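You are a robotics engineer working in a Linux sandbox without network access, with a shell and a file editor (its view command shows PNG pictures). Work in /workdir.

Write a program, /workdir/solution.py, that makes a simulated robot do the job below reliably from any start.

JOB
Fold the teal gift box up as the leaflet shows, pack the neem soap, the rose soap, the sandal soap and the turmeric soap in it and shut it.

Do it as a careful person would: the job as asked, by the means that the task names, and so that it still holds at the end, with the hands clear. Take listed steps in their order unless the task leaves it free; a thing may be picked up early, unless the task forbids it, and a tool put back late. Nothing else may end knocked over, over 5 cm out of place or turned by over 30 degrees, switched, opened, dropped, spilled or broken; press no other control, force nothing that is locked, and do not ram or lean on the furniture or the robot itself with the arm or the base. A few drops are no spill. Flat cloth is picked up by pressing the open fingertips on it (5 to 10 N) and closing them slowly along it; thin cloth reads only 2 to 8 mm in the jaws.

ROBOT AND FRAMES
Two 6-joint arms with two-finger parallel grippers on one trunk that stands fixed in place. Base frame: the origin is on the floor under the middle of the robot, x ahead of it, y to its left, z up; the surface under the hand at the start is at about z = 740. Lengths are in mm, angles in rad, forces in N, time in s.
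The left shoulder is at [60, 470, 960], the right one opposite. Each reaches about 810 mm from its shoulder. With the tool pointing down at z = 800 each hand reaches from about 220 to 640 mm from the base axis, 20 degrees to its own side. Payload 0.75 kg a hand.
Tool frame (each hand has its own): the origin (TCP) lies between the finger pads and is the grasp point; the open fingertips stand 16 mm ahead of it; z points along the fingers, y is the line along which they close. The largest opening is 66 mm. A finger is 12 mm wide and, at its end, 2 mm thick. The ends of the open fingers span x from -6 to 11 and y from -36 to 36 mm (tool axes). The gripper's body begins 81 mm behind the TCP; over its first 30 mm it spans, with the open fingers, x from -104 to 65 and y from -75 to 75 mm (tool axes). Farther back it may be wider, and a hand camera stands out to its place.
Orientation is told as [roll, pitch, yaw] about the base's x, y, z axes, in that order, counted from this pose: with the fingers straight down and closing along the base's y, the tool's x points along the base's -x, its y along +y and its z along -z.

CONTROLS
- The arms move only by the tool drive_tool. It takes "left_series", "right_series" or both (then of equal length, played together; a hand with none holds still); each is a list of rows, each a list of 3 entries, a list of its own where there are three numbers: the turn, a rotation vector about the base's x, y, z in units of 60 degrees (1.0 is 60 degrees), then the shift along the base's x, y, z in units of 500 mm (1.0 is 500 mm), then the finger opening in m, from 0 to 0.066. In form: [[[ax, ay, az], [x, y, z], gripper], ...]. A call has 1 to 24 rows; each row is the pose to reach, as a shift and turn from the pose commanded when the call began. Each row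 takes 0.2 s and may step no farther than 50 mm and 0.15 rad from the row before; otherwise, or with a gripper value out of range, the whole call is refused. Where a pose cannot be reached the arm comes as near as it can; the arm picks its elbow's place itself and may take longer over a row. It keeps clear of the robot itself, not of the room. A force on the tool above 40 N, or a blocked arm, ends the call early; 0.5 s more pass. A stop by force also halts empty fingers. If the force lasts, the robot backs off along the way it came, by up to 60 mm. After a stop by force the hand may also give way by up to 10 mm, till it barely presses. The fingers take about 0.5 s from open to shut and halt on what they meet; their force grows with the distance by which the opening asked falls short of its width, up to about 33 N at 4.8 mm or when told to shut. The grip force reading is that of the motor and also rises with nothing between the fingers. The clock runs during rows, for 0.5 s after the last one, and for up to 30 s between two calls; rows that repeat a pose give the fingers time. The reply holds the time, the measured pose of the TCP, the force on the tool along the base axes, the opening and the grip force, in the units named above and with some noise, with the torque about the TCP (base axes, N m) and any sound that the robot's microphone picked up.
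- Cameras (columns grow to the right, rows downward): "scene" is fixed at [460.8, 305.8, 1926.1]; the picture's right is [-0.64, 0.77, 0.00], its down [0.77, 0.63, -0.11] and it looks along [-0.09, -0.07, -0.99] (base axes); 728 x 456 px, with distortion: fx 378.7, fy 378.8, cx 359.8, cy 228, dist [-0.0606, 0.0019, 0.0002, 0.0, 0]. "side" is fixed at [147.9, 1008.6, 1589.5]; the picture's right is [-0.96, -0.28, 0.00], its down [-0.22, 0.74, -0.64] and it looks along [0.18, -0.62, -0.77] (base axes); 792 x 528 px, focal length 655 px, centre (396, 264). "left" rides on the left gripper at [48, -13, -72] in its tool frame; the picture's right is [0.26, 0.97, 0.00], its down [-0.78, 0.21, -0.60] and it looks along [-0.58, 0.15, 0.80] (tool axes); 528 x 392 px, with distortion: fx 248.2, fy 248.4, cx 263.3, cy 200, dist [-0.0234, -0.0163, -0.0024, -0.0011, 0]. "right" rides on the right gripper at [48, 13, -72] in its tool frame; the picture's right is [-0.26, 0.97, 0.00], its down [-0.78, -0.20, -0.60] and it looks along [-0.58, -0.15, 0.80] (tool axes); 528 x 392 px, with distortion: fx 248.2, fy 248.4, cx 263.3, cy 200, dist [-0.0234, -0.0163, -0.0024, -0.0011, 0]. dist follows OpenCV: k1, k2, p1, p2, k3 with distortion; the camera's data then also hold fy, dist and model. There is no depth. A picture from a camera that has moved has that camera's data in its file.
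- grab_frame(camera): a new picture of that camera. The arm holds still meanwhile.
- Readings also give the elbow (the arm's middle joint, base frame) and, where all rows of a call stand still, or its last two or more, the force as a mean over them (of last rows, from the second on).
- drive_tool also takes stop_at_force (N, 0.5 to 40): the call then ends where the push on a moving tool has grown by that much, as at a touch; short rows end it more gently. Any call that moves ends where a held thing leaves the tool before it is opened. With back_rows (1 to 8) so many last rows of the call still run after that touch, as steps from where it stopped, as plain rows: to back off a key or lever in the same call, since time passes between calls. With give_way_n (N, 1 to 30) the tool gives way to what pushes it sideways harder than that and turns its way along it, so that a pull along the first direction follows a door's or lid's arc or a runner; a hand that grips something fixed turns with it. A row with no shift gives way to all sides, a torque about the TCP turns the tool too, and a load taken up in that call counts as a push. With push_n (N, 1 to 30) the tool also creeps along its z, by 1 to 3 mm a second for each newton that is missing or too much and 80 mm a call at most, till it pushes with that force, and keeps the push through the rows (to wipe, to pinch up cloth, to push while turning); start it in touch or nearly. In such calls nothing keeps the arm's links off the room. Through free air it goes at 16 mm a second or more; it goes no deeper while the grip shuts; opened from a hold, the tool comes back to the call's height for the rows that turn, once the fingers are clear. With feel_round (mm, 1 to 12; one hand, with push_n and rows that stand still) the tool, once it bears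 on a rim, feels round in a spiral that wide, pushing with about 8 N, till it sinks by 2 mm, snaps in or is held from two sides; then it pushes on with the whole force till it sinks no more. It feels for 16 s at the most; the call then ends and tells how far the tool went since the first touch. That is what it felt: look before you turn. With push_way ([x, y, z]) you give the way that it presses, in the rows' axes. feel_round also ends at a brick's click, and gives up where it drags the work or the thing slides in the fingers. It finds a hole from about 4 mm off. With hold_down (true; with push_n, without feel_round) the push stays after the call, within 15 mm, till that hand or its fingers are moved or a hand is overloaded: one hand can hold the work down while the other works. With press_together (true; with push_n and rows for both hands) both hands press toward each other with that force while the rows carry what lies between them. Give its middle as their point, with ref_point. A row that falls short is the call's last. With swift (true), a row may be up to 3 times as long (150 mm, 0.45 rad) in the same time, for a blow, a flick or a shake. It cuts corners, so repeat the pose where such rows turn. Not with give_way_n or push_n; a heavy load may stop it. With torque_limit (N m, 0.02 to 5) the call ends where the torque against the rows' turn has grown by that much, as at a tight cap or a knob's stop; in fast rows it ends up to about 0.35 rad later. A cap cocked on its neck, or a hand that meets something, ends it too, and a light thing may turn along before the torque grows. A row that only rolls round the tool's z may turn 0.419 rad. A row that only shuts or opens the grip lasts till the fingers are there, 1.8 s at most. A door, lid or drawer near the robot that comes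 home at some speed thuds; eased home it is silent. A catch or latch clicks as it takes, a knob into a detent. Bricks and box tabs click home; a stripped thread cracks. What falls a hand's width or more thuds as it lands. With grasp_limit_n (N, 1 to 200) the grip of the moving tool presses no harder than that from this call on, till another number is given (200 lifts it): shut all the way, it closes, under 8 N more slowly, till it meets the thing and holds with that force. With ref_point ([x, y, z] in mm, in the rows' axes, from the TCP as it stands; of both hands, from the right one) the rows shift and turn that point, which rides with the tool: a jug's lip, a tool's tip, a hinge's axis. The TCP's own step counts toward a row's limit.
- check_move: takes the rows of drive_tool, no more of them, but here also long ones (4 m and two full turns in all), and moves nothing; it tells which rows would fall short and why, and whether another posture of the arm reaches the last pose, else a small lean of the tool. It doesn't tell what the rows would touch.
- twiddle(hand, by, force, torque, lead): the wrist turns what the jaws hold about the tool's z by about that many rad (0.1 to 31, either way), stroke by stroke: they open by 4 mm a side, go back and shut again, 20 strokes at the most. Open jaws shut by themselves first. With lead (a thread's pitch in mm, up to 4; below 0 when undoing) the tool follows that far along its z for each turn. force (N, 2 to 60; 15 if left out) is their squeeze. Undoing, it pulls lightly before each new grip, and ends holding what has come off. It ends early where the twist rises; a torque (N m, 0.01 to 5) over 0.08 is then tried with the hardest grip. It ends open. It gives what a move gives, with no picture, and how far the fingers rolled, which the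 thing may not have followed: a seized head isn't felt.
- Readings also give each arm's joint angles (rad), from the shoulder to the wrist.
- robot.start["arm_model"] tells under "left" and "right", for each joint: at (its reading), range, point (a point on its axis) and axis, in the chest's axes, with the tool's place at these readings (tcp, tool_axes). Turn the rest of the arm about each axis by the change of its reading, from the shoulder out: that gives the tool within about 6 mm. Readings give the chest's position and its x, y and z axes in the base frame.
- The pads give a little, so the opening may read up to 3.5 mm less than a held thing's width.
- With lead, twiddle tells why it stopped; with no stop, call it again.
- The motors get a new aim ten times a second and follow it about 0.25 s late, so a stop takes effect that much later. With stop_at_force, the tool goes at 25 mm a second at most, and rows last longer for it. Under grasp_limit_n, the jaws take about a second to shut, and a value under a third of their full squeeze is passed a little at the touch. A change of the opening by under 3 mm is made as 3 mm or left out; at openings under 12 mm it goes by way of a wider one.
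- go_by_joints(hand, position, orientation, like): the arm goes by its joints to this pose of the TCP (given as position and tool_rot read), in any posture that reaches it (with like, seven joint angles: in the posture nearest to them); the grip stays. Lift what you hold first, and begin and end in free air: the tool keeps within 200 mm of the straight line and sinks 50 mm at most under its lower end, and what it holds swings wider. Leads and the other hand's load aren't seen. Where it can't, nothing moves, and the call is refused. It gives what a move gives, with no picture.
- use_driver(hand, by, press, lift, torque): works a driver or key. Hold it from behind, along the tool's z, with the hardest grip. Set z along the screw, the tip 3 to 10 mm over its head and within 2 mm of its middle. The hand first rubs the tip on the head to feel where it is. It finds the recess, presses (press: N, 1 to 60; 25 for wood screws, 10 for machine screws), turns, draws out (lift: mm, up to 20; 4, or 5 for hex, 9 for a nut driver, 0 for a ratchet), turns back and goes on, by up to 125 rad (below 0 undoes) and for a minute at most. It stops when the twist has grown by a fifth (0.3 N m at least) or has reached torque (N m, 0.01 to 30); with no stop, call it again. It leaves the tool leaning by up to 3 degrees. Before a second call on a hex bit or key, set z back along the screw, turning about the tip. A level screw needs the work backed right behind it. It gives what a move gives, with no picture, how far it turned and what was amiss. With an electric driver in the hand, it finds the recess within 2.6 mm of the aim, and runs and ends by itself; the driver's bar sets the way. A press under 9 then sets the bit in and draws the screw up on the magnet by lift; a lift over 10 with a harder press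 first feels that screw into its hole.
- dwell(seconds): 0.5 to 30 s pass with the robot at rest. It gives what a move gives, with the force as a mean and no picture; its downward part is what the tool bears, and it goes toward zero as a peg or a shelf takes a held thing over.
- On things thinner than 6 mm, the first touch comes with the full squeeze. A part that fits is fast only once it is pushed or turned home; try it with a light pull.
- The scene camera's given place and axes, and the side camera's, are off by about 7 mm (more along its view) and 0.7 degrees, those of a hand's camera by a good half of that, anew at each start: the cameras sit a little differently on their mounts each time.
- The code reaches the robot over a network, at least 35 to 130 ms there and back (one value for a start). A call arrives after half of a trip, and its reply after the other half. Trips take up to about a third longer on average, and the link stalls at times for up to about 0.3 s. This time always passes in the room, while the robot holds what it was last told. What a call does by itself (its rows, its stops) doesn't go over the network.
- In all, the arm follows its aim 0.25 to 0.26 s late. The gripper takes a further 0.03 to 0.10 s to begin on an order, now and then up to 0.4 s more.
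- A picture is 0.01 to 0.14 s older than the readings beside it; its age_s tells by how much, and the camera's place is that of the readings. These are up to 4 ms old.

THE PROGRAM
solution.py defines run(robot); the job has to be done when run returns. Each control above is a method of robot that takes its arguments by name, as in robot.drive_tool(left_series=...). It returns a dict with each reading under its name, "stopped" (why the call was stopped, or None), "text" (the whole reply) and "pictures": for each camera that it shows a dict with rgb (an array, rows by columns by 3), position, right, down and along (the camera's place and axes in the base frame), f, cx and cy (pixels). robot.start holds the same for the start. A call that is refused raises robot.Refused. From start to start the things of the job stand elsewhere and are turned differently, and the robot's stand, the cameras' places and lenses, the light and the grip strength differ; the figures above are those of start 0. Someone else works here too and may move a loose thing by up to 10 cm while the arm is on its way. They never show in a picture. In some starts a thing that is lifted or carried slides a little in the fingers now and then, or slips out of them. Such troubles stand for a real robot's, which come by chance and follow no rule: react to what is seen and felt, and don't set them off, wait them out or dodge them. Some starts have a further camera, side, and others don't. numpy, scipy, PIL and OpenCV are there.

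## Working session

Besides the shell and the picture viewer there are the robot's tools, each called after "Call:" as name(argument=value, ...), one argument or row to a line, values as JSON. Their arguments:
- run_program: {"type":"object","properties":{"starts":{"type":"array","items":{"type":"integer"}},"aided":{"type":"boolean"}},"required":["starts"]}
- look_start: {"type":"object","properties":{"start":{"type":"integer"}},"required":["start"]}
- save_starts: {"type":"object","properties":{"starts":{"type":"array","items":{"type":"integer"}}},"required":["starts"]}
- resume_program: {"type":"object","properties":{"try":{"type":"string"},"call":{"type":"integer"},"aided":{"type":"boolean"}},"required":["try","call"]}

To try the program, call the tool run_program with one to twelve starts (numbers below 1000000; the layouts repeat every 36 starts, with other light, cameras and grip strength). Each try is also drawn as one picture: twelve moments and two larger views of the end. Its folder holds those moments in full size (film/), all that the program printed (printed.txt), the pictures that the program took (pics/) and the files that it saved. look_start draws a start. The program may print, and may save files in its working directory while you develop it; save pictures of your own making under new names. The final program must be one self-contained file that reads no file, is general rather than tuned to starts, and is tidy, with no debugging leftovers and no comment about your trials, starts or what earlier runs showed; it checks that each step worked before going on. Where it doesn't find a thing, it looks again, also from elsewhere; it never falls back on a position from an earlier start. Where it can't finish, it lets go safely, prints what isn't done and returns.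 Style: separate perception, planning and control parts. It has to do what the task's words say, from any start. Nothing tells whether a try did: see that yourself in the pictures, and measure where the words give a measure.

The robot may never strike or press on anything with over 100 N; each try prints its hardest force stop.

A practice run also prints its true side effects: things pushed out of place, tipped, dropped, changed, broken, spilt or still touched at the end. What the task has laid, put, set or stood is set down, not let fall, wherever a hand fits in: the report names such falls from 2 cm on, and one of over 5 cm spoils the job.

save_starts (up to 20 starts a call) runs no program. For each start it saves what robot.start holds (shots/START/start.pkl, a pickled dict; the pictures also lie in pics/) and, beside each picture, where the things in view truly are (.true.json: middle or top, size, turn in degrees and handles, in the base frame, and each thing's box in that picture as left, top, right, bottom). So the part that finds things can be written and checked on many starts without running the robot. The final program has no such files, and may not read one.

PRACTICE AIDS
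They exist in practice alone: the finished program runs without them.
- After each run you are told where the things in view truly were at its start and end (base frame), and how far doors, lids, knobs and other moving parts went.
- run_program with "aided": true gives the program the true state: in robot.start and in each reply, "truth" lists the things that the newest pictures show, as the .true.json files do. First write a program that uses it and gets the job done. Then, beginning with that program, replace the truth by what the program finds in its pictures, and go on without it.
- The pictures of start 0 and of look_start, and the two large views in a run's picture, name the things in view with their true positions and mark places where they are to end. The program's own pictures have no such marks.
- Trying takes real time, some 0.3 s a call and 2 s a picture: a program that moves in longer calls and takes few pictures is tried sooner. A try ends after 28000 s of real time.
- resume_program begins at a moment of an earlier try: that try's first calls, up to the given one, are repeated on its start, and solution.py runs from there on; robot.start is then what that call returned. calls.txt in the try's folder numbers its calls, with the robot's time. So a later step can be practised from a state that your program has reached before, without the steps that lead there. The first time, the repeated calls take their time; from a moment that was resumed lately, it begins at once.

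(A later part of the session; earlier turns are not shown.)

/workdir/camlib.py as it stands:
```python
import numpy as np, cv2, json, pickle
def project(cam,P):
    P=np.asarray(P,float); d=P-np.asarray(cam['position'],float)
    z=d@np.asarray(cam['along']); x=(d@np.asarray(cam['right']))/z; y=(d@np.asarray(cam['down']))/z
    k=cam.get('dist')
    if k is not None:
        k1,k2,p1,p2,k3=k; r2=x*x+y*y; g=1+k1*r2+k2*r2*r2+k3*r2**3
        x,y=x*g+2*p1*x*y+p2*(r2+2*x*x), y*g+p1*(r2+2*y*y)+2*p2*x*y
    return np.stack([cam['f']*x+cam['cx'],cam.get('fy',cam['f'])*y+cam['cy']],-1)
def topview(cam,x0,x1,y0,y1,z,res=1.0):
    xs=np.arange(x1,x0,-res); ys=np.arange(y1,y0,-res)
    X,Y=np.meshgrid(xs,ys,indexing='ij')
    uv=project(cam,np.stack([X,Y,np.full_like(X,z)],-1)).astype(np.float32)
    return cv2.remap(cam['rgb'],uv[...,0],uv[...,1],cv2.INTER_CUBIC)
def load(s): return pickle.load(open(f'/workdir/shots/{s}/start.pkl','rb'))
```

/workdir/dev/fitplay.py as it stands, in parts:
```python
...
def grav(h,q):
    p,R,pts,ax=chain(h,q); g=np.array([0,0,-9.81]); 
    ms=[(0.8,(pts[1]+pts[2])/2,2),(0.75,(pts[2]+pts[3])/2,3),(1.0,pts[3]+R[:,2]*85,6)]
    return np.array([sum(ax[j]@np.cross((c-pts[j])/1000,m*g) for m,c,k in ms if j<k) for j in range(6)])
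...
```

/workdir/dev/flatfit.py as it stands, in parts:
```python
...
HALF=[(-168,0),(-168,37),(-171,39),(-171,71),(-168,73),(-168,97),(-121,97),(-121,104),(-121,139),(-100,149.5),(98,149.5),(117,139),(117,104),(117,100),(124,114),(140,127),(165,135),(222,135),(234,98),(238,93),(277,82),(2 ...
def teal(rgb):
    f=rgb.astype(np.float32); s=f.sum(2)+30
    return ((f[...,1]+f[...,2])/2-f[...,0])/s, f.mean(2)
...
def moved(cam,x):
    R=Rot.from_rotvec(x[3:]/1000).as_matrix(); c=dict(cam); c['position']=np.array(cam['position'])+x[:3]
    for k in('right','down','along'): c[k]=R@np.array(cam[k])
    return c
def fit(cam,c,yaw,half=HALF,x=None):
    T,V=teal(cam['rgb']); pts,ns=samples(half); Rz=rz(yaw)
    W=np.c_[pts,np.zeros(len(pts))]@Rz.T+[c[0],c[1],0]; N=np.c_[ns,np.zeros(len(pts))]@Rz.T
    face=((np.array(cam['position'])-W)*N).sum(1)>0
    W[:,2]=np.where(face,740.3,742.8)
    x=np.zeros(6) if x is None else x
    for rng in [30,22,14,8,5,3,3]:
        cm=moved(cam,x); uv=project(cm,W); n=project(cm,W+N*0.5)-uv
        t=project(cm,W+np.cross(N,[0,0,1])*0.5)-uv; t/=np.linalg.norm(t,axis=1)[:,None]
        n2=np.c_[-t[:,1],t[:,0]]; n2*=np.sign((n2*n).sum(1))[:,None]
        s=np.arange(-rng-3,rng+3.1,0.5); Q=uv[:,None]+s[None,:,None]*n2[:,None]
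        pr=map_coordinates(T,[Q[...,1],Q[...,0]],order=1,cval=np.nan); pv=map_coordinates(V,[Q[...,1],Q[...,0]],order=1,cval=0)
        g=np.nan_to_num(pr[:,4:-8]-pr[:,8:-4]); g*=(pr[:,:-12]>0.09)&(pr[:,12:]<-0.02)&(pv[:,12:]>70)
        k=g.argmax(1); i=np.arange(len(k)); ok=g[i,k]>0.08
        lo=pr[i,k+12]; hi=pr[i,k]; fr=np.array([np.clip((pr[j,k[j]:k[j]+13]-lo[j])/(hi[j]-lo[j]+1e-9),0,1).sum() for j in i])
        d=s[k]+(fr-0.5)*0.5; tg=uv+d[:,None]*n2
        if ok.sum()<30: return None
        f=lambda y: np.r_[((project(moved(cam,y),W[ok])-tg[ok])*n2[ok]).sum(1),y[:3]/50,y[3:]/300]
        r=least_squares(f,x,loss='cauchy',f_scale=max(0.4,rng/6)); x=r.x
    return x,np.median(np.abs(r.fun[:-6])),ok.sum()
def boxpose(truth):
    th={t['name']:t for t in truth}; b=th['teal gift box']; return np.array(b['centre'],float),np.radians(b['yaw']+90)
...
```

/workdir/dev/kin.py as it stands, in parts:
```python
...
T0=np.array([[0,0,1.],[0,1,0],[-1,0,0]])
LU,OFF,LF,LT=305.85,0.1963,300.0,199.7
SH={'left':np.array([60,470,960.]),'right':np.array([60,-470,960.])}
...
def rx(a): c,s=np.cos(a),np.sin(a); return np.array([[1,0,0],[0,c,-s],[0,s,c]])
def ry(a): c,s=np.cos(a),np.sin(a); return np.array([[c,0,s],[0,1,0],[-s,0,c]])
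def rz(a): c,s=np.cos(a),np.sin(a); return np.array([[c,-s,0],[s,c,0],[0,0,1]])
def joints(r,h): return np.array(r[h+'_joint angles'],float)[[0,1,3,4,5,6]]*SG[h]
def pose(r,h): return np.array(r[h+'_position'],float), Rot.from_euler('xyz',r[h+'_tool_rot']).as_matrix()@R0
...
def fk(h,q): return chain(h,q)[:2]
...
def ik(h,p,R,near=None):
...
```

View /workdir/pics/m.png

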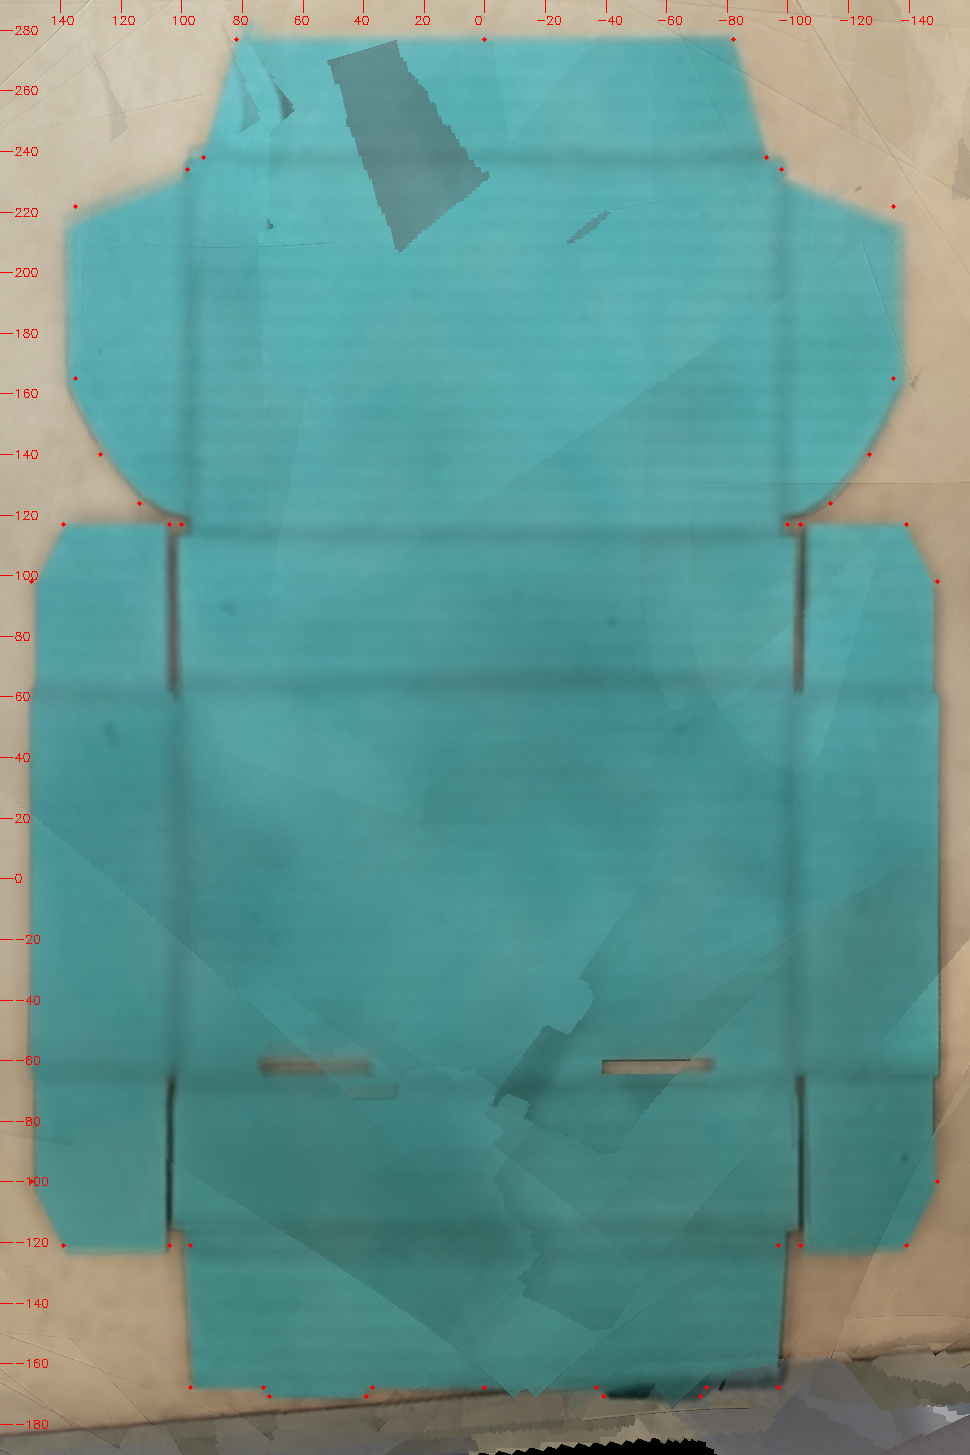

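```bash
cd /workdir/dev; python3 - <<'E'
import re
s=open('flatfit.py').read()
s=re.sub(r'HALF=\[.*\]\n','HALF=[(-167,0),(-167,39),(-170.2,41),(-170.2,71),(-167,73),(-167,96.5),(-122,99.3),(-122,104.5),(-122,138),(-104,148),(-64,148),(-64,149.7),(63,149.7),(63,148),(100,148),(118,138),(118,104.5),(120.5,99),(125,112.5),(140,126),(163,137.5),(214,137.5),(229.5,99),(237.5,98.5),(237.5,92),(276.5,81),(276.5,0)]\n',s,count=1)
open('flatfit.py','w').write(s)
E
python3 flatfit.py; cat > meas.py <<'E'
from flatfit import *
im=np.load('mosaic.npy'); T,V=teal(im)
def at(I,u,v): return map_coordinates(I,[(290-u)/0.33,(160-v)/0.33],order=1)
for a,b in zip(HALF,HALF[1:]):
    a=np.array(a,float);b=np.array(b,float);L=np.linalg.norm(b-a)
    if L<10: continue
    o=[]
    for sg in(1,-1):
        t=(b-a)/L; n=np.array([-t[1],t[0]]); s=np.arange(-4,4,.1); oo=[]
        for k in (0.25,0.5,0.75):
            pr=np.mean([at(T,*((a+(b-a)*kk+s[:,None]*n)*[1,sg]).T) for kk in np.linspace(k-.1,k+.1,9)],0)
            oo.append(-4+0.1*np.clip((pr-pr[-5:].mean())/(pr[:5].mean()-pr[-5:].mean()),0,1).sum())
        o.append(np.round(oo,1))
    print(a,b,o)
for u in(-121.7,-115.2,-66.5,66.4,114.4,237.5):
    s=np.arange(-3,3,.1)+u; pr=np.mean([at(V,s,np.full_like(s,v)) for v in np.r_[-90:-75,-30:30,78:90]],0); print('u',u,round(s[np.polyval(np.polyfit(s-u,pr,2),s-u).argmin()],1))
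for v,us in((101.5,np.r_[-55:55]),(97.2,np.r_[130:220])):
  for sg in(1,-1):
    s=np.arange(-3,3,.1)+v*sg; pr=np.mean([at(V,np.full_like(s,u),s) for u in us],0); print('v',v*sg,round(s[np.polyval(np.polyfit(s-v*sg,pr,2),s-v*sg).argmin()],1))
for sg in(1,-1):
    s=np.arange(-68,-52,.2); pr=np.mean([at(T,s,np.full_like(s,v*sg)) for v in range(45,68)],0); m=pr<(pr.max()+pr.min())/2; print('slot u',s[m][[0,-1]].round(1),end=' ')
    s=np.arange(25,90,.2); pr=at(T,np.full_like(s,-60.5),s*sg); m=pr<(pr.max()+pr.min())/2; print('v',s[m][[0,-1]].round(1))
E
python3 meas.py
```

```text
[-167.    0.] [-167.   39.] [array([0.6, 0.7, 0.3], dtype=float32), array([1. , 0.7, 0.4], dtype=float32)]
[-170.2   41. ] [-170.2   71. ] [array([0.1, 0.2, 0. ], dtype=float32), array([-0.1, -0.3, -0.4], dtype=float32)]
[-167.   73.] [-167.    96.5] [array([0.1, 0.1, 0. ], dtype=float32), array([-0.1,  0. , -0.3], dtype=float32)]
[-167.    96.5] [-122.    99.3] [array([0.2, 0.2, 0.2], dtype=float32), array([0.2, 0.2, 0.2], dtype=float32)]
[-122.   104.5] [-122.  138.] [array([0.4, 0.4, 0.3], dtype=float32), array([1.2, 1.2, 0.9], dtype=float32)]
[-122.  138.] [-104.  148.] [array([ 0.2,  0. , -0.2], dtype=float32), array([ 0.2,  0.1, -0.1], dtype=float32)]
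[-104.  148.] [-64. 148.] [array([0.3, 0.3, 0.1], dtype=float32), array([0.1, 0.2, 0.2], dtype=float32)]
[-64.  149.7] [ 63.  149.7] [array([0.3, 0.3, 0.3], dtype=float32), array([0.3, 0.3, 0.3], dtype=float32)]
[ 63. 148.] [100. 148.] [array([0.1, 0.1, 0.1], dtype=float32), array([0. , 0.1, 0.2], dtype=float32)]
[100. 148.] [118. 138.] [array([-0.6, -0.4, -0.2], dtype=float32), array([-0.8, -0.5, -0.2], dtype=float32)]
[118. 138.] [118.  104.5] [array([-0.4, -0.3, -0.2], dtype=float32), array([-0.4, -0.2, -0.2], dtype=float32)]
[120.5  99. ] [125.  112.5] [array([ 0.7,  0.6, -0. ], dtype=float32), array([ 0.8,  0.6, -0. ], dtype=float32)]
[125.  112.5] [140. 126.] [array([-0.4, -0.4, -0.7], dtype=float32), array([-0.2, -0.3, -0.5], dtype=float32)]
[140. 126.] [163.  137.5] [array([-0.6, -0.2, -0.3], dtype=float32), array([-0.5, -0.2, -0.2], dtype=float32)]
[163.  137.5] [214.  137.5] [array([0.2, 0.2, 0.2], dtype=float32), array([0.2, 0.3, 0.3], dtype=float32)]
[214.  137.5] [229.5  99. ] [array([0.3, 0.2, 0.2], dtype=float32), array([0.3, 0.4, 0.3], dtype=float32)]
[237.5  92. ] [276.5  81. ] [array([0.5, 0.5, 0.2], dtype=float32), array([0.4, 0.4, 0.3], dtype=float32)]
[276.5  81. ] [276.5   0. ] [array([0.3, 0.3, 0.3], dtype=float32), array([0.3, 0.4, 0.3], dtype=float32)]
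u -121.7 -122.0
u -115.2 -115.3
u -66.5 -67.8
u 66.4 64.9
u 114.4 114.0
u 237.5 237.7
v 101.5 102.4
v -101.5 -101.0
v 97.2 98.6
v -97.2 -97.4
slot u [-63.2 -58. ] v [38.6 74.6]
slot u [-66. -61.] v [41.8 74.8]
```

```bash
cd /workdir/dev; cat > calfit.py <<'E'
from flatfit import *
from fitplay import grav
import os
np.set_printoptions(linewidth=200,suppress=True,precision=1)
if not os.path.exists('cal.pkl'):
  out={}
  for run in ['004_start9','004_start10']:
    D=pickle.load(open(f'../runs/{run}/log.pkl','rb')); c,yaw=boxpose(D['truth'])
    for e in D['log']:
        if 'pic' not in e: continue
        o=fit(e['pic'],c,yaw)
        if o is None or o[1]>0.35 or o[2]<90: print('bad',o and o[1:]); continue
        cam={k:v for k,v in e['pic'].items() if k!='rgb'}
        out.setdefault((run,e['h']),[]).append((cam,o[0],e['r2'],c,yaw))
  pickle.dump(out,open('cal.pkl','wb'))
out=pickle.load(open('cal.pkl','rb'))
def CR(c): return np.array([c['right'],c['down'],c['along']]).T
for (run,h),S in out.items():
    X=np.array([s[1] for s in S]); print(run,h,len(S),'raw mean',X.mean(0),'std',X.std(0))
    pre=[]
    for cam,x,r,c,yaw in S:
        p,R=pose(r,h); q=ik(h,p,R,joints(r,h)); m=moved(cam,x)
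        pre.append((q,grav(h,q),R.T@(cam['position']-p),R.T@CR(cam),m['position'],CR(m),c))
    def res(x,use):
        x=x*use; o=[]
        for q,g,tp,tR,mp,mR,c in pre:
            p,R=fk(h,q+(x[:6]+x[6:12]*g+x[12:18]*np.tanh(g/0.05))/1000)
            cp=p+R@(tp+x[18:21]); cR=R@Rot.from_rotvec(x[21:24]/1000).as_matrix()@tR
            B=rz(x[26]/1000); mp2=B@(mp-c)+c+[x[24],x[25],0]; mR2=B@mR
            o.append(np.r_[cp-mp2,Rot.from_matrix(cR@mR2.T).as_rotvec()*200])
        return np.r_[np.ravel(o),x[:6]/50,x[6:18]/30,x[18:21]/4,x[21:24]/10,x[24:26]/.4,x[26]/6]
    for name,idx in [('off',[]),('off+sag',[7,8,9,10]),('off+sag+bl',[7,8,9,10,15,16,17])]:
        use=np.ones(27); use[6:18]=0; use[idx]=1
        s=least_squares(res,np.zeros(27),args=(use,),loss='soft_l1'); r=s.fun[:len(S)*6].reshape(-1,6)
        print('  ',name,'res',r.std(0),'| off',s.x[:6],'sag',s.x[7:11],'bl',s.x[15:18],'cam',s.x[18:24])
E
python3 calfit.py
```

```text
bad (np.float64(0.0475215734079414), np.int64(40))
bad (np.float64(0.11297589898295049), np.int64(45))
bad (np.float64(0.13671267644333562), np.int64(85))
bad (np.float64(0.10883229213243312), np.int64(73))
bad (np.float64(0.17391600931388362), np.int64(75))
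bad (np.float64(0.1801889370154555), np.int64(76))
bad (np.float64(0.12560444092770198), np.int64(75))
bad (np.float64(0.12054691124294777), np.int64(64))
bad (np.float64(0.16397786156305214), np.int64(89))
bad (np.float64(0.10876229411440422), np.int64(62))
bad (np.float64(0.1678137835770495), np.int64(68))
bad (np.float64(0.06327935005202708), np.int64(42))
bad (np.float64(0.08747575046625622), np.int64(51))
bad (np.float64(0.10010030712818324), np.int64(72))
bad (np.float64(0.10989407425039013), np.int64(67))
bad (np.float64(0.0690001501542076), np.int64(45))
bad (np.float64(0.0675752772184561), np.int64(44))
bad (np.float64(0.15918000566434948), np.int64(82))
bad (np.float64(0.19966006486278215), np.int64(60))
bad (np.float64(0.14360617135178208), np.int64(84))
bad (np.float64(0.1179078171677902), np.int64(49))
bad (np.float64(0.14363200535780163), np.int64(89))
bad (np.float64(0.1314169294347436), np.int64(76))
bad None
bad (np.float64(0.22522085406201814), np.int64(62))
bad (np.float64(0.10275395084937958), np.int64(62))
bad (np.float64(0.1406047586318144), np.int64(74))
bad (np.float64(0.07763794589953882), np.int64(56))
bad (np.float64(0.2559278309406381), np.int64(34))
bad None
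bad (np.float64(0.24987248228194156), np.int64(75))
bad (np.float64(0.2678040618574817), np.int64(84))
bad (np.float64(0.19491871690986307), np.int64(52))
bad (np.float64(0.06291844778369234), np.int64(34))
bad (np.float64(0.14016170754014726), np.int64(77))
bad (np.float64(0.15446664970924243), np.int64(81))
bad (np.float64(0.08550808484249148), np.int64(65))
bad (np.float64(0.15537545327422014), np.int64(78))
bad (np.float64(0.43297855527225637), np.int64(38))
bad (np.float64(0.08209641317982111), np.int64(40))
bad (np.float64(0.13677348400306952), np.int64(55))
bad (np.float64(0.1061807177910142), np.int64(84))
004_start9 left 21 raw mean [  3.2   3.5   1.5 -15.9  14.3  34.5] std [3.4 3.  2.9 8.4 7.8 4.2]
   off res [2.1 2.1 1.3 1.3 0.8 0.8] | off [  7.2  -0.4  -4.5 -22.4  -5.8 -16.3] sag [-49.2 -90.7   9.3 -13.1] bl [-61.4 -10.5 -26.5] cam [-0.3  7.4 -1.1 -0.6  7.5 -1.7]
   off+sag res [2.1 2.1 1.3 1.3 0.8 0.8] | off [  7.3  -1.6  -2.  -22.7  -4.4 -16.4] sag [ 0.1 -0.8  5.4  6.8] bl [-19.  -14.1 -27.5] cam [-0.3  7.4 -0.8  0.2  8.3 -1.8]
   off+sag+bl res [2.1 2.1 1.3 1.3 0.8 0.8] | off [  7.3  -1.6  -2.  -22.7  -4.2 -16.3] sag [ 0.1 -0.8  4.7  4.9] bl [0.2 0.7 0. ] cam [-0.3  7.4 -0.8  0.2  8.4 -1.8]
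004_start9 right 13 raw mean [  3.3   0.8  -5.2 -20.6  -3.9  11.6] std [ 4.7  4.4  5.  10.8 19.2 11.3]
   off res [3.2 2.  3.  1.5 2.6 0.6] | off [  9.3  11.7  -6.4 -27.1   6.6  15.6] sag [12.  -1.7  2.7  8.5] bl [ -1.4   8.7 -15.7] cam [-5.1 -2.8 -3.3 -6.   1.9  1.1]
   off+sag res [3.2 2.  2.9 1.7 2.4 0.9] | off [  9.5  43.3 -31.9 -28.4   1.3  13.3] sag [ -3.5   7.5  -8.1 -19.4] bl [  15.3 -131.3    8.7] cam [-4.6 -2.6 -4.1 -5.  -0.3  1. ]
   off+sag+bl res [3.2 2.  2.9 1.7 2.3 0.9] | off [  9.6  43.3 -31.  -28.2   1.4  13.5] sag [ -3.5   7.2 -11.6 -21.4] bl [1.5 0.7 0. ] cam [-4.7 -2.6 -4.1 -5.1 -0.3  1. ]
004_start10 left 16 raw mean [ -0.7   3.6   1.7  71.6 -21.8 -60.7] std [ 4.8  5.1  3.9  3.9 13.  12.8]
   off res [0.8 0.8 1.1 0.6 0.4 0.5] | off [ -7.8  12.4 -14.8  75.5  43.8   2.1] sag [-56.2 102.7  33.4 -24.1] bl [ 64.5 -26.9  19.4] cam [ 8.7 -1.4 -1.4  2.9 -0.4  0.1]
   off+sag res [1.1 0.9 1.  0.6 0.5 0.6] | off [-10.6  33.5  -8.9  76.4  47.2   2.7] sag [-1.4 -4.8 -8.7  0. ] bl [ 33.   -0.7 -53.8] cam [ 8.8 -2.  -2.5  1.4 -2.5  0.2]
   off+sag+bl res [1.1 0.9 1.  0.6 0.5 0.6] | off [-10.6  33.6  -7.7  76.8  46.9   2.8] sag [-1.4 -5.2 -8.1  2.4] bl [-0.5 -0.9  0. ] cam [ 8.8 -2.  -2.6  1.5 -2.5  0.3]
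004_start10 right 12 raw mean [  5.5  -1.   -3.2 -21.1  25.7 -10.9] std [ 1.6  2.   2.7 12.   7.2  5.7]
   off res [1.1 1.6 1.7 1.2 0.8 0.7] | off [-13.6  10.9 -17.1   5.7  39.4  13.4] sag [-1.3 -5.2  3.9  3.5] bl [4.4 4.5 2.1] cam [-1.7 -0.2  3.2 -5.7 -7.2  0.2]
   off+sag res [1.1 1.6 1.7 1.2 0.7 0.7] | off [-13.7   5.3  -5.8   7.2  40.9  13.9] sag [ 0.6 -3.3  7.3  2.9] bl [ 56.2 -14.3 -22.2] cam [-1.9 -0.3  3.5 -5.6 -7.2  0.3]
   off+sag+bl res [1.1 1.5 1.7 1.3 0.7 0.7] | off [-13.6   5.9  -7.5   6.6  40.5  13.6] sag [ 0.6 -2.9  6.2 15.6] bl [-0.8 -4.5  0. ] cam [-1.9 -0.4  3.5 -5.5 -7.7  0.3]
```

```bash
cd /workdir/dev; cat > calfit2.py <<'E'
from flatfit import *
from fitplay import grav
np.set_printoptions(linewidth=200,suppress=True,precision=1)
out=pickle.load(open('cal.pkl','rb'))
def CR(c): return np.array([c['right'],c['down'],c['along']]).T
def gen(h,q,x):
    # x: offsets6, sag6, cam6, base6, links(LU,LF,LT), twists(4), eccentric
    A=Rot.from_rotvec(x[21:24]/1000).as_matrix()@rz(q[0]); s=SH[h]+x[18:21]
    A=A@rx(x[27]/1000)
    el=s+A@ry(q[1]+OFF)@[0,0,LU+x[24]]
    F=A@ry(q[1]+OFF)@rz(x[28]/1000)@rx(x[29]/1000)@ry(q[2]-OFF-np.pi/2); w=el+F[:,0]*(LF+x[25])
    R=F@rx(q[3])@rz(x[30]/1000)@ry(q[4])@rz(x[31]/1000)@rx(q[5])@T0
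    return w+R[:,2]*LT,R
for (run,h),S in out.items():
    print(run,h,len(S)); pre=[]
    for cam,x,r,c,yaw in S:
        p,R=pose(r,h); q=ik(h,p,R,joints(r,h)); m=moved(cam,x)
        pre.append((q,grav(h,q),R.T@(cam['position']-p),R.T@CR(cam),m['position'],CR(m),c))
    def res(x,use):
        x=x*use; o=[]
        for q,g,tp,tR,mp,mR,c in pre:
            p,R=gen(h,q+(x[:6]+x[6:12]*g+x[32:38]*(q-[0,0.5,1.3,0,1.2,0]))/1000,x)
            cp=p+R@(tp+x[12:15]); cR=R@Rot.from_rotvec(x[15:18]/1000).as_matrix()@tR
            o.append(np.r_[cp-mp,Rot.from_matrix(cR@mR.T).as_rotvec()*200])
        return np.r_[np.ravel(o),x/50]
    for name,idx in [('off',[]),('base',range(18,24)),('sag',range(6,12)),('links',[24,25]),('twist',range(27,32)),('gain',range(32,38)),('all',range(38))]:
        use=np.zeros(38); use[:6]=1; use[12:18]=1; use[list(idx)]=1
        s=least_squares(res,np.zeros(38),args=(use,),loss='soft_l1'); r=s.fun[:len(S)*6].reshape(-1,6)
        print('  ',name,'res',np.median(np.abs(r),0)*1.5,'| off',s.x[:6],'cam',s.x[12:18],s.x[list(idx)] if name!='all' else '')
        if name=='off' and h=='left' and run[-1]=='9':
            for k,(q,*_) in enumerate(pre): print('        ',np.round(q*57.3).astype(int),r[k])
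E
python3 calfit2.py
```

```text
004_start9 left 21
   off res [2.2 1.7 1.7 1.1 0.6 0.6] | off [  7.6  -2.2  -1.6 -22.8  -6.9  -9.2] cam [ -0.3   6.9  -0.9  -0.    7.1 -11.3] []
         [-54  49  53 -22  80 -84] [-1.5  3.3  1.2 -2.9 -0.2 -0.1]
         [-58  35  81   2  87  10] [ 0.4  1.  -0.7  0.3  0.   0.1]
         [-32  15 106 -36  69   8] [-2.3 -0.2 -0.  -0.3 -1.3  1.1]
         [-46  24 102 -35  46 -45] [-1.7 -2.2 -0.5  1.6 -1.   0.2]
         [-30  27 102 -37  76  21] [-0.6  0.2  1.5 -0.  -1.   1.6]
         [-41  32  82 -20  79 -20] [-0.4  0.2  0.5 -0.4 -0.3 -0. ]
         [ -58   33   88   -9   32 -115] [ 1.7  1.2 -0.9 -0.7  0.4  0.3]
         [-53  52  48  -9  84 -71] [ 1.2  0.2 -1.2 -0.1  0.4 -0.9]
         [-40  53  39 -32 101 -85] [ 1.9 -5.7  0.4  1.4  1.1  0.1]
         [-52  30  79  -4  94  -1] [-0.9  1.7 -0.7 -0.8  0.1  1.2]
         [-51  42  72 -14  70 -74] [-3.8 -3.7 -1.8  2.7 -1.  -1.3]
         [-56  26  89  -9  60 -74] [-3.9 -2.5 -2.6  2.1 -1.2 -1. ]
         [ -62   56   31   -2   87 -114] [-0.1  2.4  1.4 -2.5  0.9 -1.5]
         [-35  37  72 -12  90  47] [ 2.9 -0.8  1.7  0.5  0.2  0. ]
         [-39  28  84  -8  93  33] [ 2.9 -1.4  2.2  0.7  1.1 -0. ]
         [-30  39  65 -18  98  24] [ 2.2 -0.6  2.3  0.1  0.3 -0.3]
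         [-37  12 107 -12  72  25] [-0.2 -0.5  1.   0.3  0.1  0.9]
         [ -56   25   93  -17   39 -107] [ 1.2  0.2 -1.3 -0.8 -0.2  0.3]
         [-65  37  79  14  79 -14] [ 4.3  3.9 -1.7 -0.3  1.1 -0.4]
         [-44  11 103  -7  71  20] [-0.  -0.2  0.4  0.4  0.   0.9]
         [-55  48  59  -1 102  24] [ 1.3 -1.2  0.4  1.3 -0.2 -0.7]
   base res [1.8 1.6 0.8 1.3 0.6 0.5] | off [  6.9  14.  -17.7 -11.5  -0.2  -9.2] cam [ -1.2   6.6  -1.3  -2.7   6.9 -10.8] [ -5.7  -0.3  -0.5 -14.    3.8   6.9]
   sag res [2.2 1.7 1.7 1.  0.7 0.5] | off [  7.7  -5.2   1.7 -23.1  -5.   -9.3] cam [ -0.3   6.8  -0.5   1.    8.1 -11.4] [-0.   0.3 -1.1  6.8  7.7  0. ]
   links res [2.2 1.5 1.7 1.2 0.6 0.5] | off [  7.8   5.  -12.3 -22.5  -4.3 -11.1] cam [ -0.    6.1  -2.6  -0.    7.6 -10. ] [-2.3 -1.1]
   twist res [2.1 1.6 1.5 1.  0.6 1. ] | off [  1.5  -3.1  -1.  -13.2  -7.6  -9.7] cam [ -0.5   6.7  -0.6  -0.4   7.  -12.4] [-12.1   5.4  -3.2   2.    0.3]
   gain res [2.2 1.5 1.6 0.9 0.6 0.7] | off [ 16.5  -8.    0.1 -21.5  -1.8 -10.6] cam [-1.2  6.7  1.4  2.2  9.2 -9.8] [10.2 -3.2 -6.7 -5.5 -9.2  2.9]
   all res [1.6 1.4 0.8 1.1 0.8 0.6] | off [  7.6  23.7   2.1 -13.3   0.6  -6.1] cam [-2.3  7.   1.7 -1.5  9.1 -8.3] 
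004_start9 right 13
   off res [1.3 1.3 2.8 2.  1.1 0.5] | off [  9.5  14.9 -10.3 -28.    8.2   5.4] cam [-4.9 -2.8 -4.  -5.7  1.7  7.7] []
   base res [1.2 1.5 1.3 1.  0.7 0.6] | off [  7.3   8.3   9.4 -29.7  10.4  11.8] cam [-3.5 -2.9 -6.4 -5.7  1.   7.6] [  5.    2.  -10.7  17.8  -8.5   7.3]
   sag res [1.1 1.5 1.6 1.6 0.7 1. ] | off [  9.5  47.9 -35.1 -28.6   2.2   5.7] cam [-4.6 -2.7 -4.6 -4.5 -0.9  6.1] [  0.   -3.7   7.6  -8.8 -20.9   0. ]
   links res [1.4 1.4 1.  1.6 1.1 0.3] | off [  9.2   6.9  -5.9 -27.5  11.3   7.1] cam [-4.6 -2.8 -4.5 -5.7  0.7  6.4] [-3.8  4.4]
   twist res [1.4 1.  2.7 0.8 1.1 0.9] | off [ 21.2  12.8  -7.6 -41.6   4.6   4.5] cam [-5.  -3.1 -3.3 -4.5  2.4  7.4] [ 19.2 -14.7   8.9  -1.4   1.2]
   gain res [0.9 0.8 1.8 1.5 0.8 0.9] | off [ 17.1  22.4 -10.1 -29.8   3.5   5.5] cam [-4.1 -2.9 -5.8 -6.  -1.1  6.3] [ -7.4 -15.6  -2.5   8.    9.2   0.7]
   all res [0.7 0.7 0.5 0.6 0.6 0.6] | off [ 10.9   9.3  28.  -32.9   4.2   7.8] cam [-3.  -2.5 -5.9 -8.   5.7  7. ] 
004_start10 left 16
   off res [1.5 1.3 2.1 0.9 0.5 0.5] | off [-14.8  30.5 -38.2  78.   48.4   8.9] cam [ 8.6 -1.7 -4.2  2.2  1.4  1.6] []
   base res [0.4 0.6 0.8 0.6 0.6 0.4] | off [-11.3  15.1   0.3  81.2  37.    1.9] cam [ 8.9 -0.3  0.3  1.6 -1.4  1.1] [  8.4  -5.1   2.2 -11.4  -1.2 -11.3]
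   sag res [1.3 1.  0.6 0.8 0.5 0.6] | off [-14.4  57.7 -28.2  79.1  47.    8.9] cam [ 9.2 -2.1 -5.5 -0.3 -2.7  2.7] [  0.   -2.7  -3.2 -16.1  -6.4   0. ]
   links res [0.6 0.9 0.4 0.8 0.6 0.6] | off [-16.3   3.6  -7.6  77.7  47.7   6.9] cam [ 7.6  0.3  1.9  2.4 -1.   2.8] [4.2 5.6]
   twist res [1.6 1.3 2.1 0.9 0.7 0.6] | off [-12.7  31.  -39.3  82.8  49.4   9.3] cam [ 8.7 -1.6 -4.1  2.   0.8  2. ] [ 2.  -2.8  1.4  1.7 -6.3]
   gain res [1.3 1.2 0.6 0.5 0.7 0.6] | off [-34.   41.2 -43.4  77.5  44.3   7.4] cam [10.3 -1.1 -6.7 -0.8 -3.9  2.9] [-21.2  -6.7  10.8  10.2  13.2   2.2]
   all res [0.6 0.7 0.4 0.4 0.5 0.2] | off [-9.3 23.7  6.4 70.  42.  -0.9] cam [ 7.4 -0.6  5.6  3.3  2.1 -0.7] 
004_start10 right 12
   off res [0.6 1.2 1.2 1.5 0.8 1. ] | off [-12.4  19.4 -30.7   5.4  45.3   8.4] cam [-1.5 -0.2  2.4 -4.5 -7.   0.6] []
   base res [0.7 1.3 1.5 1.1 1.1 0.4] | off [-3.6  2.2 -3.   1.7 29.3  4.9] cam [-2.1 -1.1  5.4 -5.7 -9.   4.6] [ 4.8  1.9  5.6 -3.3  8.3 -3.6]
   sag res [0.6 1.1 1.1 1.4 0.6 1.1] | off [-12.6  13.7 -12.2   5.9  47.5   8.2] cam [-1.8 -0.3  2.8 -4.4 -7.   1.2] [ 0.   0.7 -5.4  3.5  6.   0. ]
   links res [1.  0.9 1.4 1.2 0.8 0.7] | off [-13.1   2.9  -6.6   5.6  39.6   3.9] cam [-2.7 -1.8  6.4 -4.4 -7.5  2.3] [4.6 1. ]
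   twist res [1.1 1.5 1.3 0.8 0.6 0.4] | off [ -3.8  19.  -31.3   3.2  43.9   5.6] cam [-1.5 -0.6  2.5 -2.8 -5.8 -2.7] [ 18.7  -6.2   7.3  -8.1 -14.6]
   gain res [0.9 0.8 1.6 1.2 0.5 0.7] | off [ -0.8  21.9 -33.2   6.9  45.5   7.7] cam [-1.  -0.7  1.7 -3.8 -8.3  1.1] [-12.    3.1   4.4  -2.9   0.9   1.7]
   all res [0.4 1.3 0.9 0.6 0.7 0.5] | off [-1.9  3.4 29.3  5.1 34.1  1.9] cam [-2.  -1.3  5.3 -7.3 -2.2  2.4] 
```

```bash
cd /workdir/dev; sed -i 's/    return x,np.median(np.abs(r.fun\[:-6\])),ok.sum()/    g=np.abs(r.fun[:-6])<0.8\n    return x,np.median(np.abs(r.fun[:-6])),ok.sum(),(W[ok][g],tg[ok][g],n2[ok][g])/' flatfit.py; cat > calfit3.py <<'E'
from flatfit import *
from fitplay import grav
import os
np.set_printoptions(linewidth=220,suppress=True,precision=1)
if not os.path.exists('cal3.pkl'):
  out={}
  for run in ['004_start9','004_start10']:
    D=pickle.load(open(f'../runs/{run}/log.pkl','rb')); c,yaw=boxpose(D['truth'])
    for e in D['log']:
        if 'pic' not in e: continue
        o=fit(e['pic'],c,yaw)
        if o is None or o[1]>0.3 or o[2]<60: continue
        cam={k:v for k,v in e['pic'].items() if k!='rgb'}
        out.setdefault((run,e['h']),[]).append((cam,o[3],e['r2'],c,o[1]))
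  pickle.dump(out,open('cal3.pkl','wb'))
out=pickle.load(open('cal3.pkl','rb'))
def CR(c): return np.array([c['right'],c['down'],c['along']]).T
def gen(h,q,x):
    A=Rot.from_rotvec(x[21:24]/1000).as_matrix()@rz(q[0]); s=SH[h]+x[18:21]
    A=A@rx(x[27]/1000)
    el=s+A@ry(q[1]+OFF)@[0,0,LU+x[24]]
    F=A@ry(q[1]+OFF)@rz(x[28]/1000)@rx(x[29]/1000)@ry(q[2]-OFF-np.pi/2); w=el+F[:,0]*(LF+x[25])
    R=F@rx(q[3])@rz(x[30]/1000)@ry(q[4])@rz(x[31]/1000)@rx(q[5])@T0
    return w+R[:,2]*LT,R
N=51
for (run,h),S in out.items():
    print(run,h,len(S),'own',np.median([s[4] for s in S]).round(2)); pre=[]
    for cam,cor,r,c,_ in S:
        p,R=pose(r,h); q=ik(h,p,R,joints(r,h))
        pre.append((q,grav(h,q),R.T@(cam['position']-p),R.T@CR(cam),cam,[a[::3] for a in cor],c))
    def res(y,idx):
        x=np.zeros(N); x[idx]=y; o=[]
        for q,g,tp,tR,cam,(W,tg,n),c in pre:
            p,R=gen(h,q+(x[:6]+x[6:12]*g+x[32:38]*(q-[0,0.5,1.3,0,1.2,0])+x[45:51]*np.tanh(g/0.03))/1000,x)
            cR=R@Rot.from_rotvec(x[15:18]/1000).as_matrix()@tR
            cm=dict(cam,position=p+R@(tp+x[12:15]),right=cR[:,0],down=cR[:,1],along=cR[:,2],f=cam['f']+x[41],fy=cam['fy']+x[41],cx=cam['cx']+x[42],cy=cam['cy']+x[43],dist=np.array(cam['dist'])+[x[44]/1000,0,0,0,0])
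            o.append(((project(cm,(W-c)@rz(x[40]/1000).T+c+[x[38],x[39],0])-tg)*n).sum(1))
        pr=x/60; pr[38:40]=x[38:40]*3; pr[40]=x[40]/3
        return np.r_[np.concatenate(o),pr]
    for name,idx in [('off',[]),('base',range(18,24)),('sag',range(7,11)),('links',[24,25]),('twist',range(27,32)),('gain',range(32,38)),('lens',range(41,45)),('bl',range(48,51)),('all',range(N))]:
        ii=sorted(set(list(idx)+list(range(6))+list(range(12,18))+[38,39,40]))
        s=least_squares(res,np.zeros(len(ii)),args=(ii,),loss='soft_l1',max_nfev=15); x=np.zeros(N); x[ii]=s.x
        print('  ',name,'med px %.2f 90%% %.2f'%tuple(np.percentile(np.abs(s.fun[:-N]),[50,90])),'| off',x[:6],'cam',x[12:18],x[list(idx)] if name!='all' else '')
E
time python3 calfit3.py
```

```text
004_start9 left 24 own 0.15
   off med px 0.49 90% 1.23 | off [ -0.2   4.6 -10.7 -13.8  -2.5 -22.6] cam [-0.7  6.4 -2.5  3.2  5.8 -5.5] []
   base med px 0.37 90% 0.95 | off [  1.8  -9.1  -4.7 -11.4  -4.3 -28.2] cam [-1.1  6.2 -0.2  0.9  3.6  0.7] [ 0.   1.5  0.2 -1.4 12.8  1.7]
   sag med px 0.47 90% 1.19 | off [ -0.2   8.8 -17.5 -14.9  -2.5 -35.2] cam [-0.6  7.1 -2.2  3.2  5.2  7. ] [-0.5  1.7  3.  -2.1]
   links med px 0.49 90% 1.21 | off [ -0.7   3.7 -10.5 -14.   -2.  -26.5] cam [-0.8  6.6 -2.3  3.2  5.8 -1.7] [-0.1  0.6]
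   twist med px 0.46 90% 1.16 | off [  4.5   3.9 -10.2 -12.7  -1.3 -16. ] cam [ -0.8   6.   -2.1   3.6   4.4 -14. ] [-3.1 -3.6  5.2 -2.4  0.4]
   gain med px 0.45 90% 1.17 | off [  5.3   0.6  -5.7 -13.9  -3.2 -35.6] cam [-0.9  7.2 -1.8  3.8  6.   8.8] [ 4.9 -1.8 -1.6 -1.   0.1  1.8]
   lens med px 0.43 90% 1.16 | off [  0.    5.7 -12.  -14.7  -1.4 -29.3] cam [ 0.6  6.  -4.2  6.7  3.5  4.9] [ 1.5 -2.2 -0.1  4.3]
   bl med px 0.48 90% 1.22 | off [  0.3   3.3  -9.7 -15.1  -2.1 -20.2] cam [-0.7  6.6 -2.1  3.8  5.5 -8.1] [1.4 0.2 0. ]
   all med px 0.29 90% 0.80 | off [ -0.3  18.4  -1.9  -9.2  -7.9 -15. ] cam [ 0.9  3.3 -3.1  1.5 -3.1 -8.6] 
004_start9 right 22 own 0.16
   off med px 0.40 90% 1.08 | off [  7.3   4.8  -4.3 -32.9  12.7  -0. ] cam [-4.5 -2.6 -0.2 -9.7 -2.7 15.4] []
   base med px 0.33 90% 0.98 | off [  4.    8.   -3.7 -33.   14.6  17.6] cam [-5.  -3.3 -1.7 -9.1  0.  -2.4] [ 0.4  0.6 -4.9  9.1 -4.4  4.2]
   sag med px 0.37 90% 1.00 | off [  8.9  11.8  -9.9 -33.3  14.1  -3.4] cam [ -4.8  -2.4   0.  -10.2  -2.9  19.4] [-0.5  0.3 -2.8  2.5]
   links med px 0.38 90% 1.07 | off [  7.8   3.7  -4.6 -32.5  13.6  -0.2] cam [-4.6 -2.6 -0.2 -9.8 -3.1 15.6] [-0.9  0.8]
   twist med px 0.38 90% 1.03 | off [ 10.4   4.5  -4.2 -29.8  13.    2.6] cam [-4.6 -2.7 -0.2 -9.7 -2.4 14.2] [ 0.6 -1.8 -0.8  2.9 -3.1]
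   gain med px 0.34 90% 0.97 | off [ 13.8  10.4 -11.4 -32.7  12.8  -1.5] cam [ -4.8  -2.6  -0.7 -10.   -1.4  17. ] [-5.3 -3.6 -0.3  1.1 -1.9  1.6]
   lens med px 0.38 90% 1.03 | off [  9.9   4.5  -4.5 -33.6  12.2   1.6] cam [-4.7 -3.7  0.2 -8.6  3.1 16.5] [-0.7 -2.1 -1.2  1.4]
   bl med px 0.39 90% 1.02 | off [  8.4   5.2  -5.9 -33.8  12.8   9.5] cam [ -4.8  -3.   -0.  -10.4  -1.5   6.4] [-0.9  0.9  0. ]
   all med px 0.27 90% 0.79 | off [  3.9   2.8   0.2 -28.6  12.8   8.5] cam [-5.6 -3.6 -0.4 -8.5  4.8  8.6] 
004_start10 left 23 own 0.14
   off med px 0.32 90% 1.10 | off [-11.7  -7.4  10.2  78.6  33.3  -1.2] cam [ 6.3 -2.4 -0.1 -0.9  4.9 -1.1] []
   base med px 0.24 90% 0.69 | off [-9.5 -3.1  7.4 76.5 35.9  0.1] cam [ 7.4 -0.5  0.2  5.2  1.2  0.1] [ 6.3 -6.6  1.   0.9 -0.3 -9.5]
   sag med px 0.25 90% 0.71 | off [-12.1  11.8  -3.8  76.4  36.5   1. ] cam [ 7.9 -0.8 -1.4  4.2 -1.1 -0.2] [-1.   1.2 -6.  -7.3]
   links med px 0.24 90% 0.68 | off [-10.2  -4.9   5.2  76.6  39.1   0.8] cam [ 7.  -0.3  0.9  4.5  1.5  0.8] [0.8 1.6]
   twist med px 0.24 90% 0.78 | off [-7.3 -1.8  4.1 70.5 38.5 -0.6] cam [ 7.7 -0.6 -0.2  5.5 -0.  -0.7] [ 8.4 -9.2  2.3 -1.7  3.5]
   gain med px 0.24 90% 0.72 | off [-11.4   7.1  -5.1  77.2  37.9  15.4] cam [  7.7  -1.5  -1.7   3.5  -0.4 -13.2] [-2.9 -1.2  4.3  5.1  6.1  0.8]
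   lens med px 0.24 90% 0.69 | off [-6.8 -2.2  4.2 77.2 38.4  1.8] cam [ 7.8 -0.8 -0.2  5.2  1.1  1.6] [ 0.1 -0.6 -0.3  1.9]
   bl med px 0.25 90% 0.71 | off [-11.8  -7.1   9.6  75.1  36.4   0.8] cam [ 7.3 -0.3  1.   4.2  1.1  0.7] [ 1.3 -0.1  0. ]
   all med px 0.20 90% 0.63 | off [-9.9  3.9  0.3 73.3 37.3  1.6] cam [ 7.8 -0.5  2.2  7.   2.9  1.5] 
004_start10 right 19 own 0.14
   off med px 0.30 90% 0.86 | off [-14.2   0.5  -1.2   5.8  31.3  19.3] cam [-3.7 -0.8  2.8 -2.9 -1.2 -9.1] []
   base med px 0.25 90% 0.78 | off [-3.8 -7.   0.3  4.8 31.5  4.9] cam [-4.  -0.4  3.6 -2.9 -2.4  4.6] [ 4.6  1.1 -0.1 -2.2  6.8 -3.8]
   sag med px 0.29 90% 0.77 | off [-13.1  10.2  -3.    7.3  32.5  18.6] cam [-4.  -0.6  3.  -1.7 -1.8 -8.3] [-0.7 -1.2 -0.5 -1.6]
   links med px 0.27 90% 0.82 | off [-11.7  -0.   -2.2   5.6  33.4   4.9] cam [-4.2 -0.3  3.6 -2.6 -1.3  4.5] [1.4 1.5]
   twist med px 0.30 90% 0.75 | off [-19.6   0.9  -1.7   4.9  32.2  10.3] cam [-3.8 -0.6  2.9 -3.4 -2.2  0.4] [-1.1  5.2 -4.9  1.5  1.2]
   gain med px 0.28 90% 0.78 | off [-17.2   2.3  -5.    6.   33.   24.5] cam [ -4.   -0.8   3.   -2.1  -1.7 -14.3] [4.1 1.3 3.5 0.9 3.1 0.2]
   lens med px 0.27 90% 0.79 | off [-14.2   1.4  -1.6   6.1  30.9  18.1] cam [-4.4 -0.6  2.3 -4.1 -2.6 -9.5] [-1.2  0.9  1.1  3.7]
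   bl med px 0.29 90% 0.84 | off [-14.1   0.7  -1.4   5.6  31.2  18.8] cam [-3.7 -0.8  2.7 -2.9 -1.4 -8.6] [-0.2 -0.1  0. ]
   all med px 0.22 90% 0.64 | off [-2.9  3.9  3.3  4.9 28.5  4.7] cam [-4.  -0.3  1.8 -3.6 -6.3  4.5] 
real	0m36.491s
user	1m3.175s
sys	0m0.188s
```

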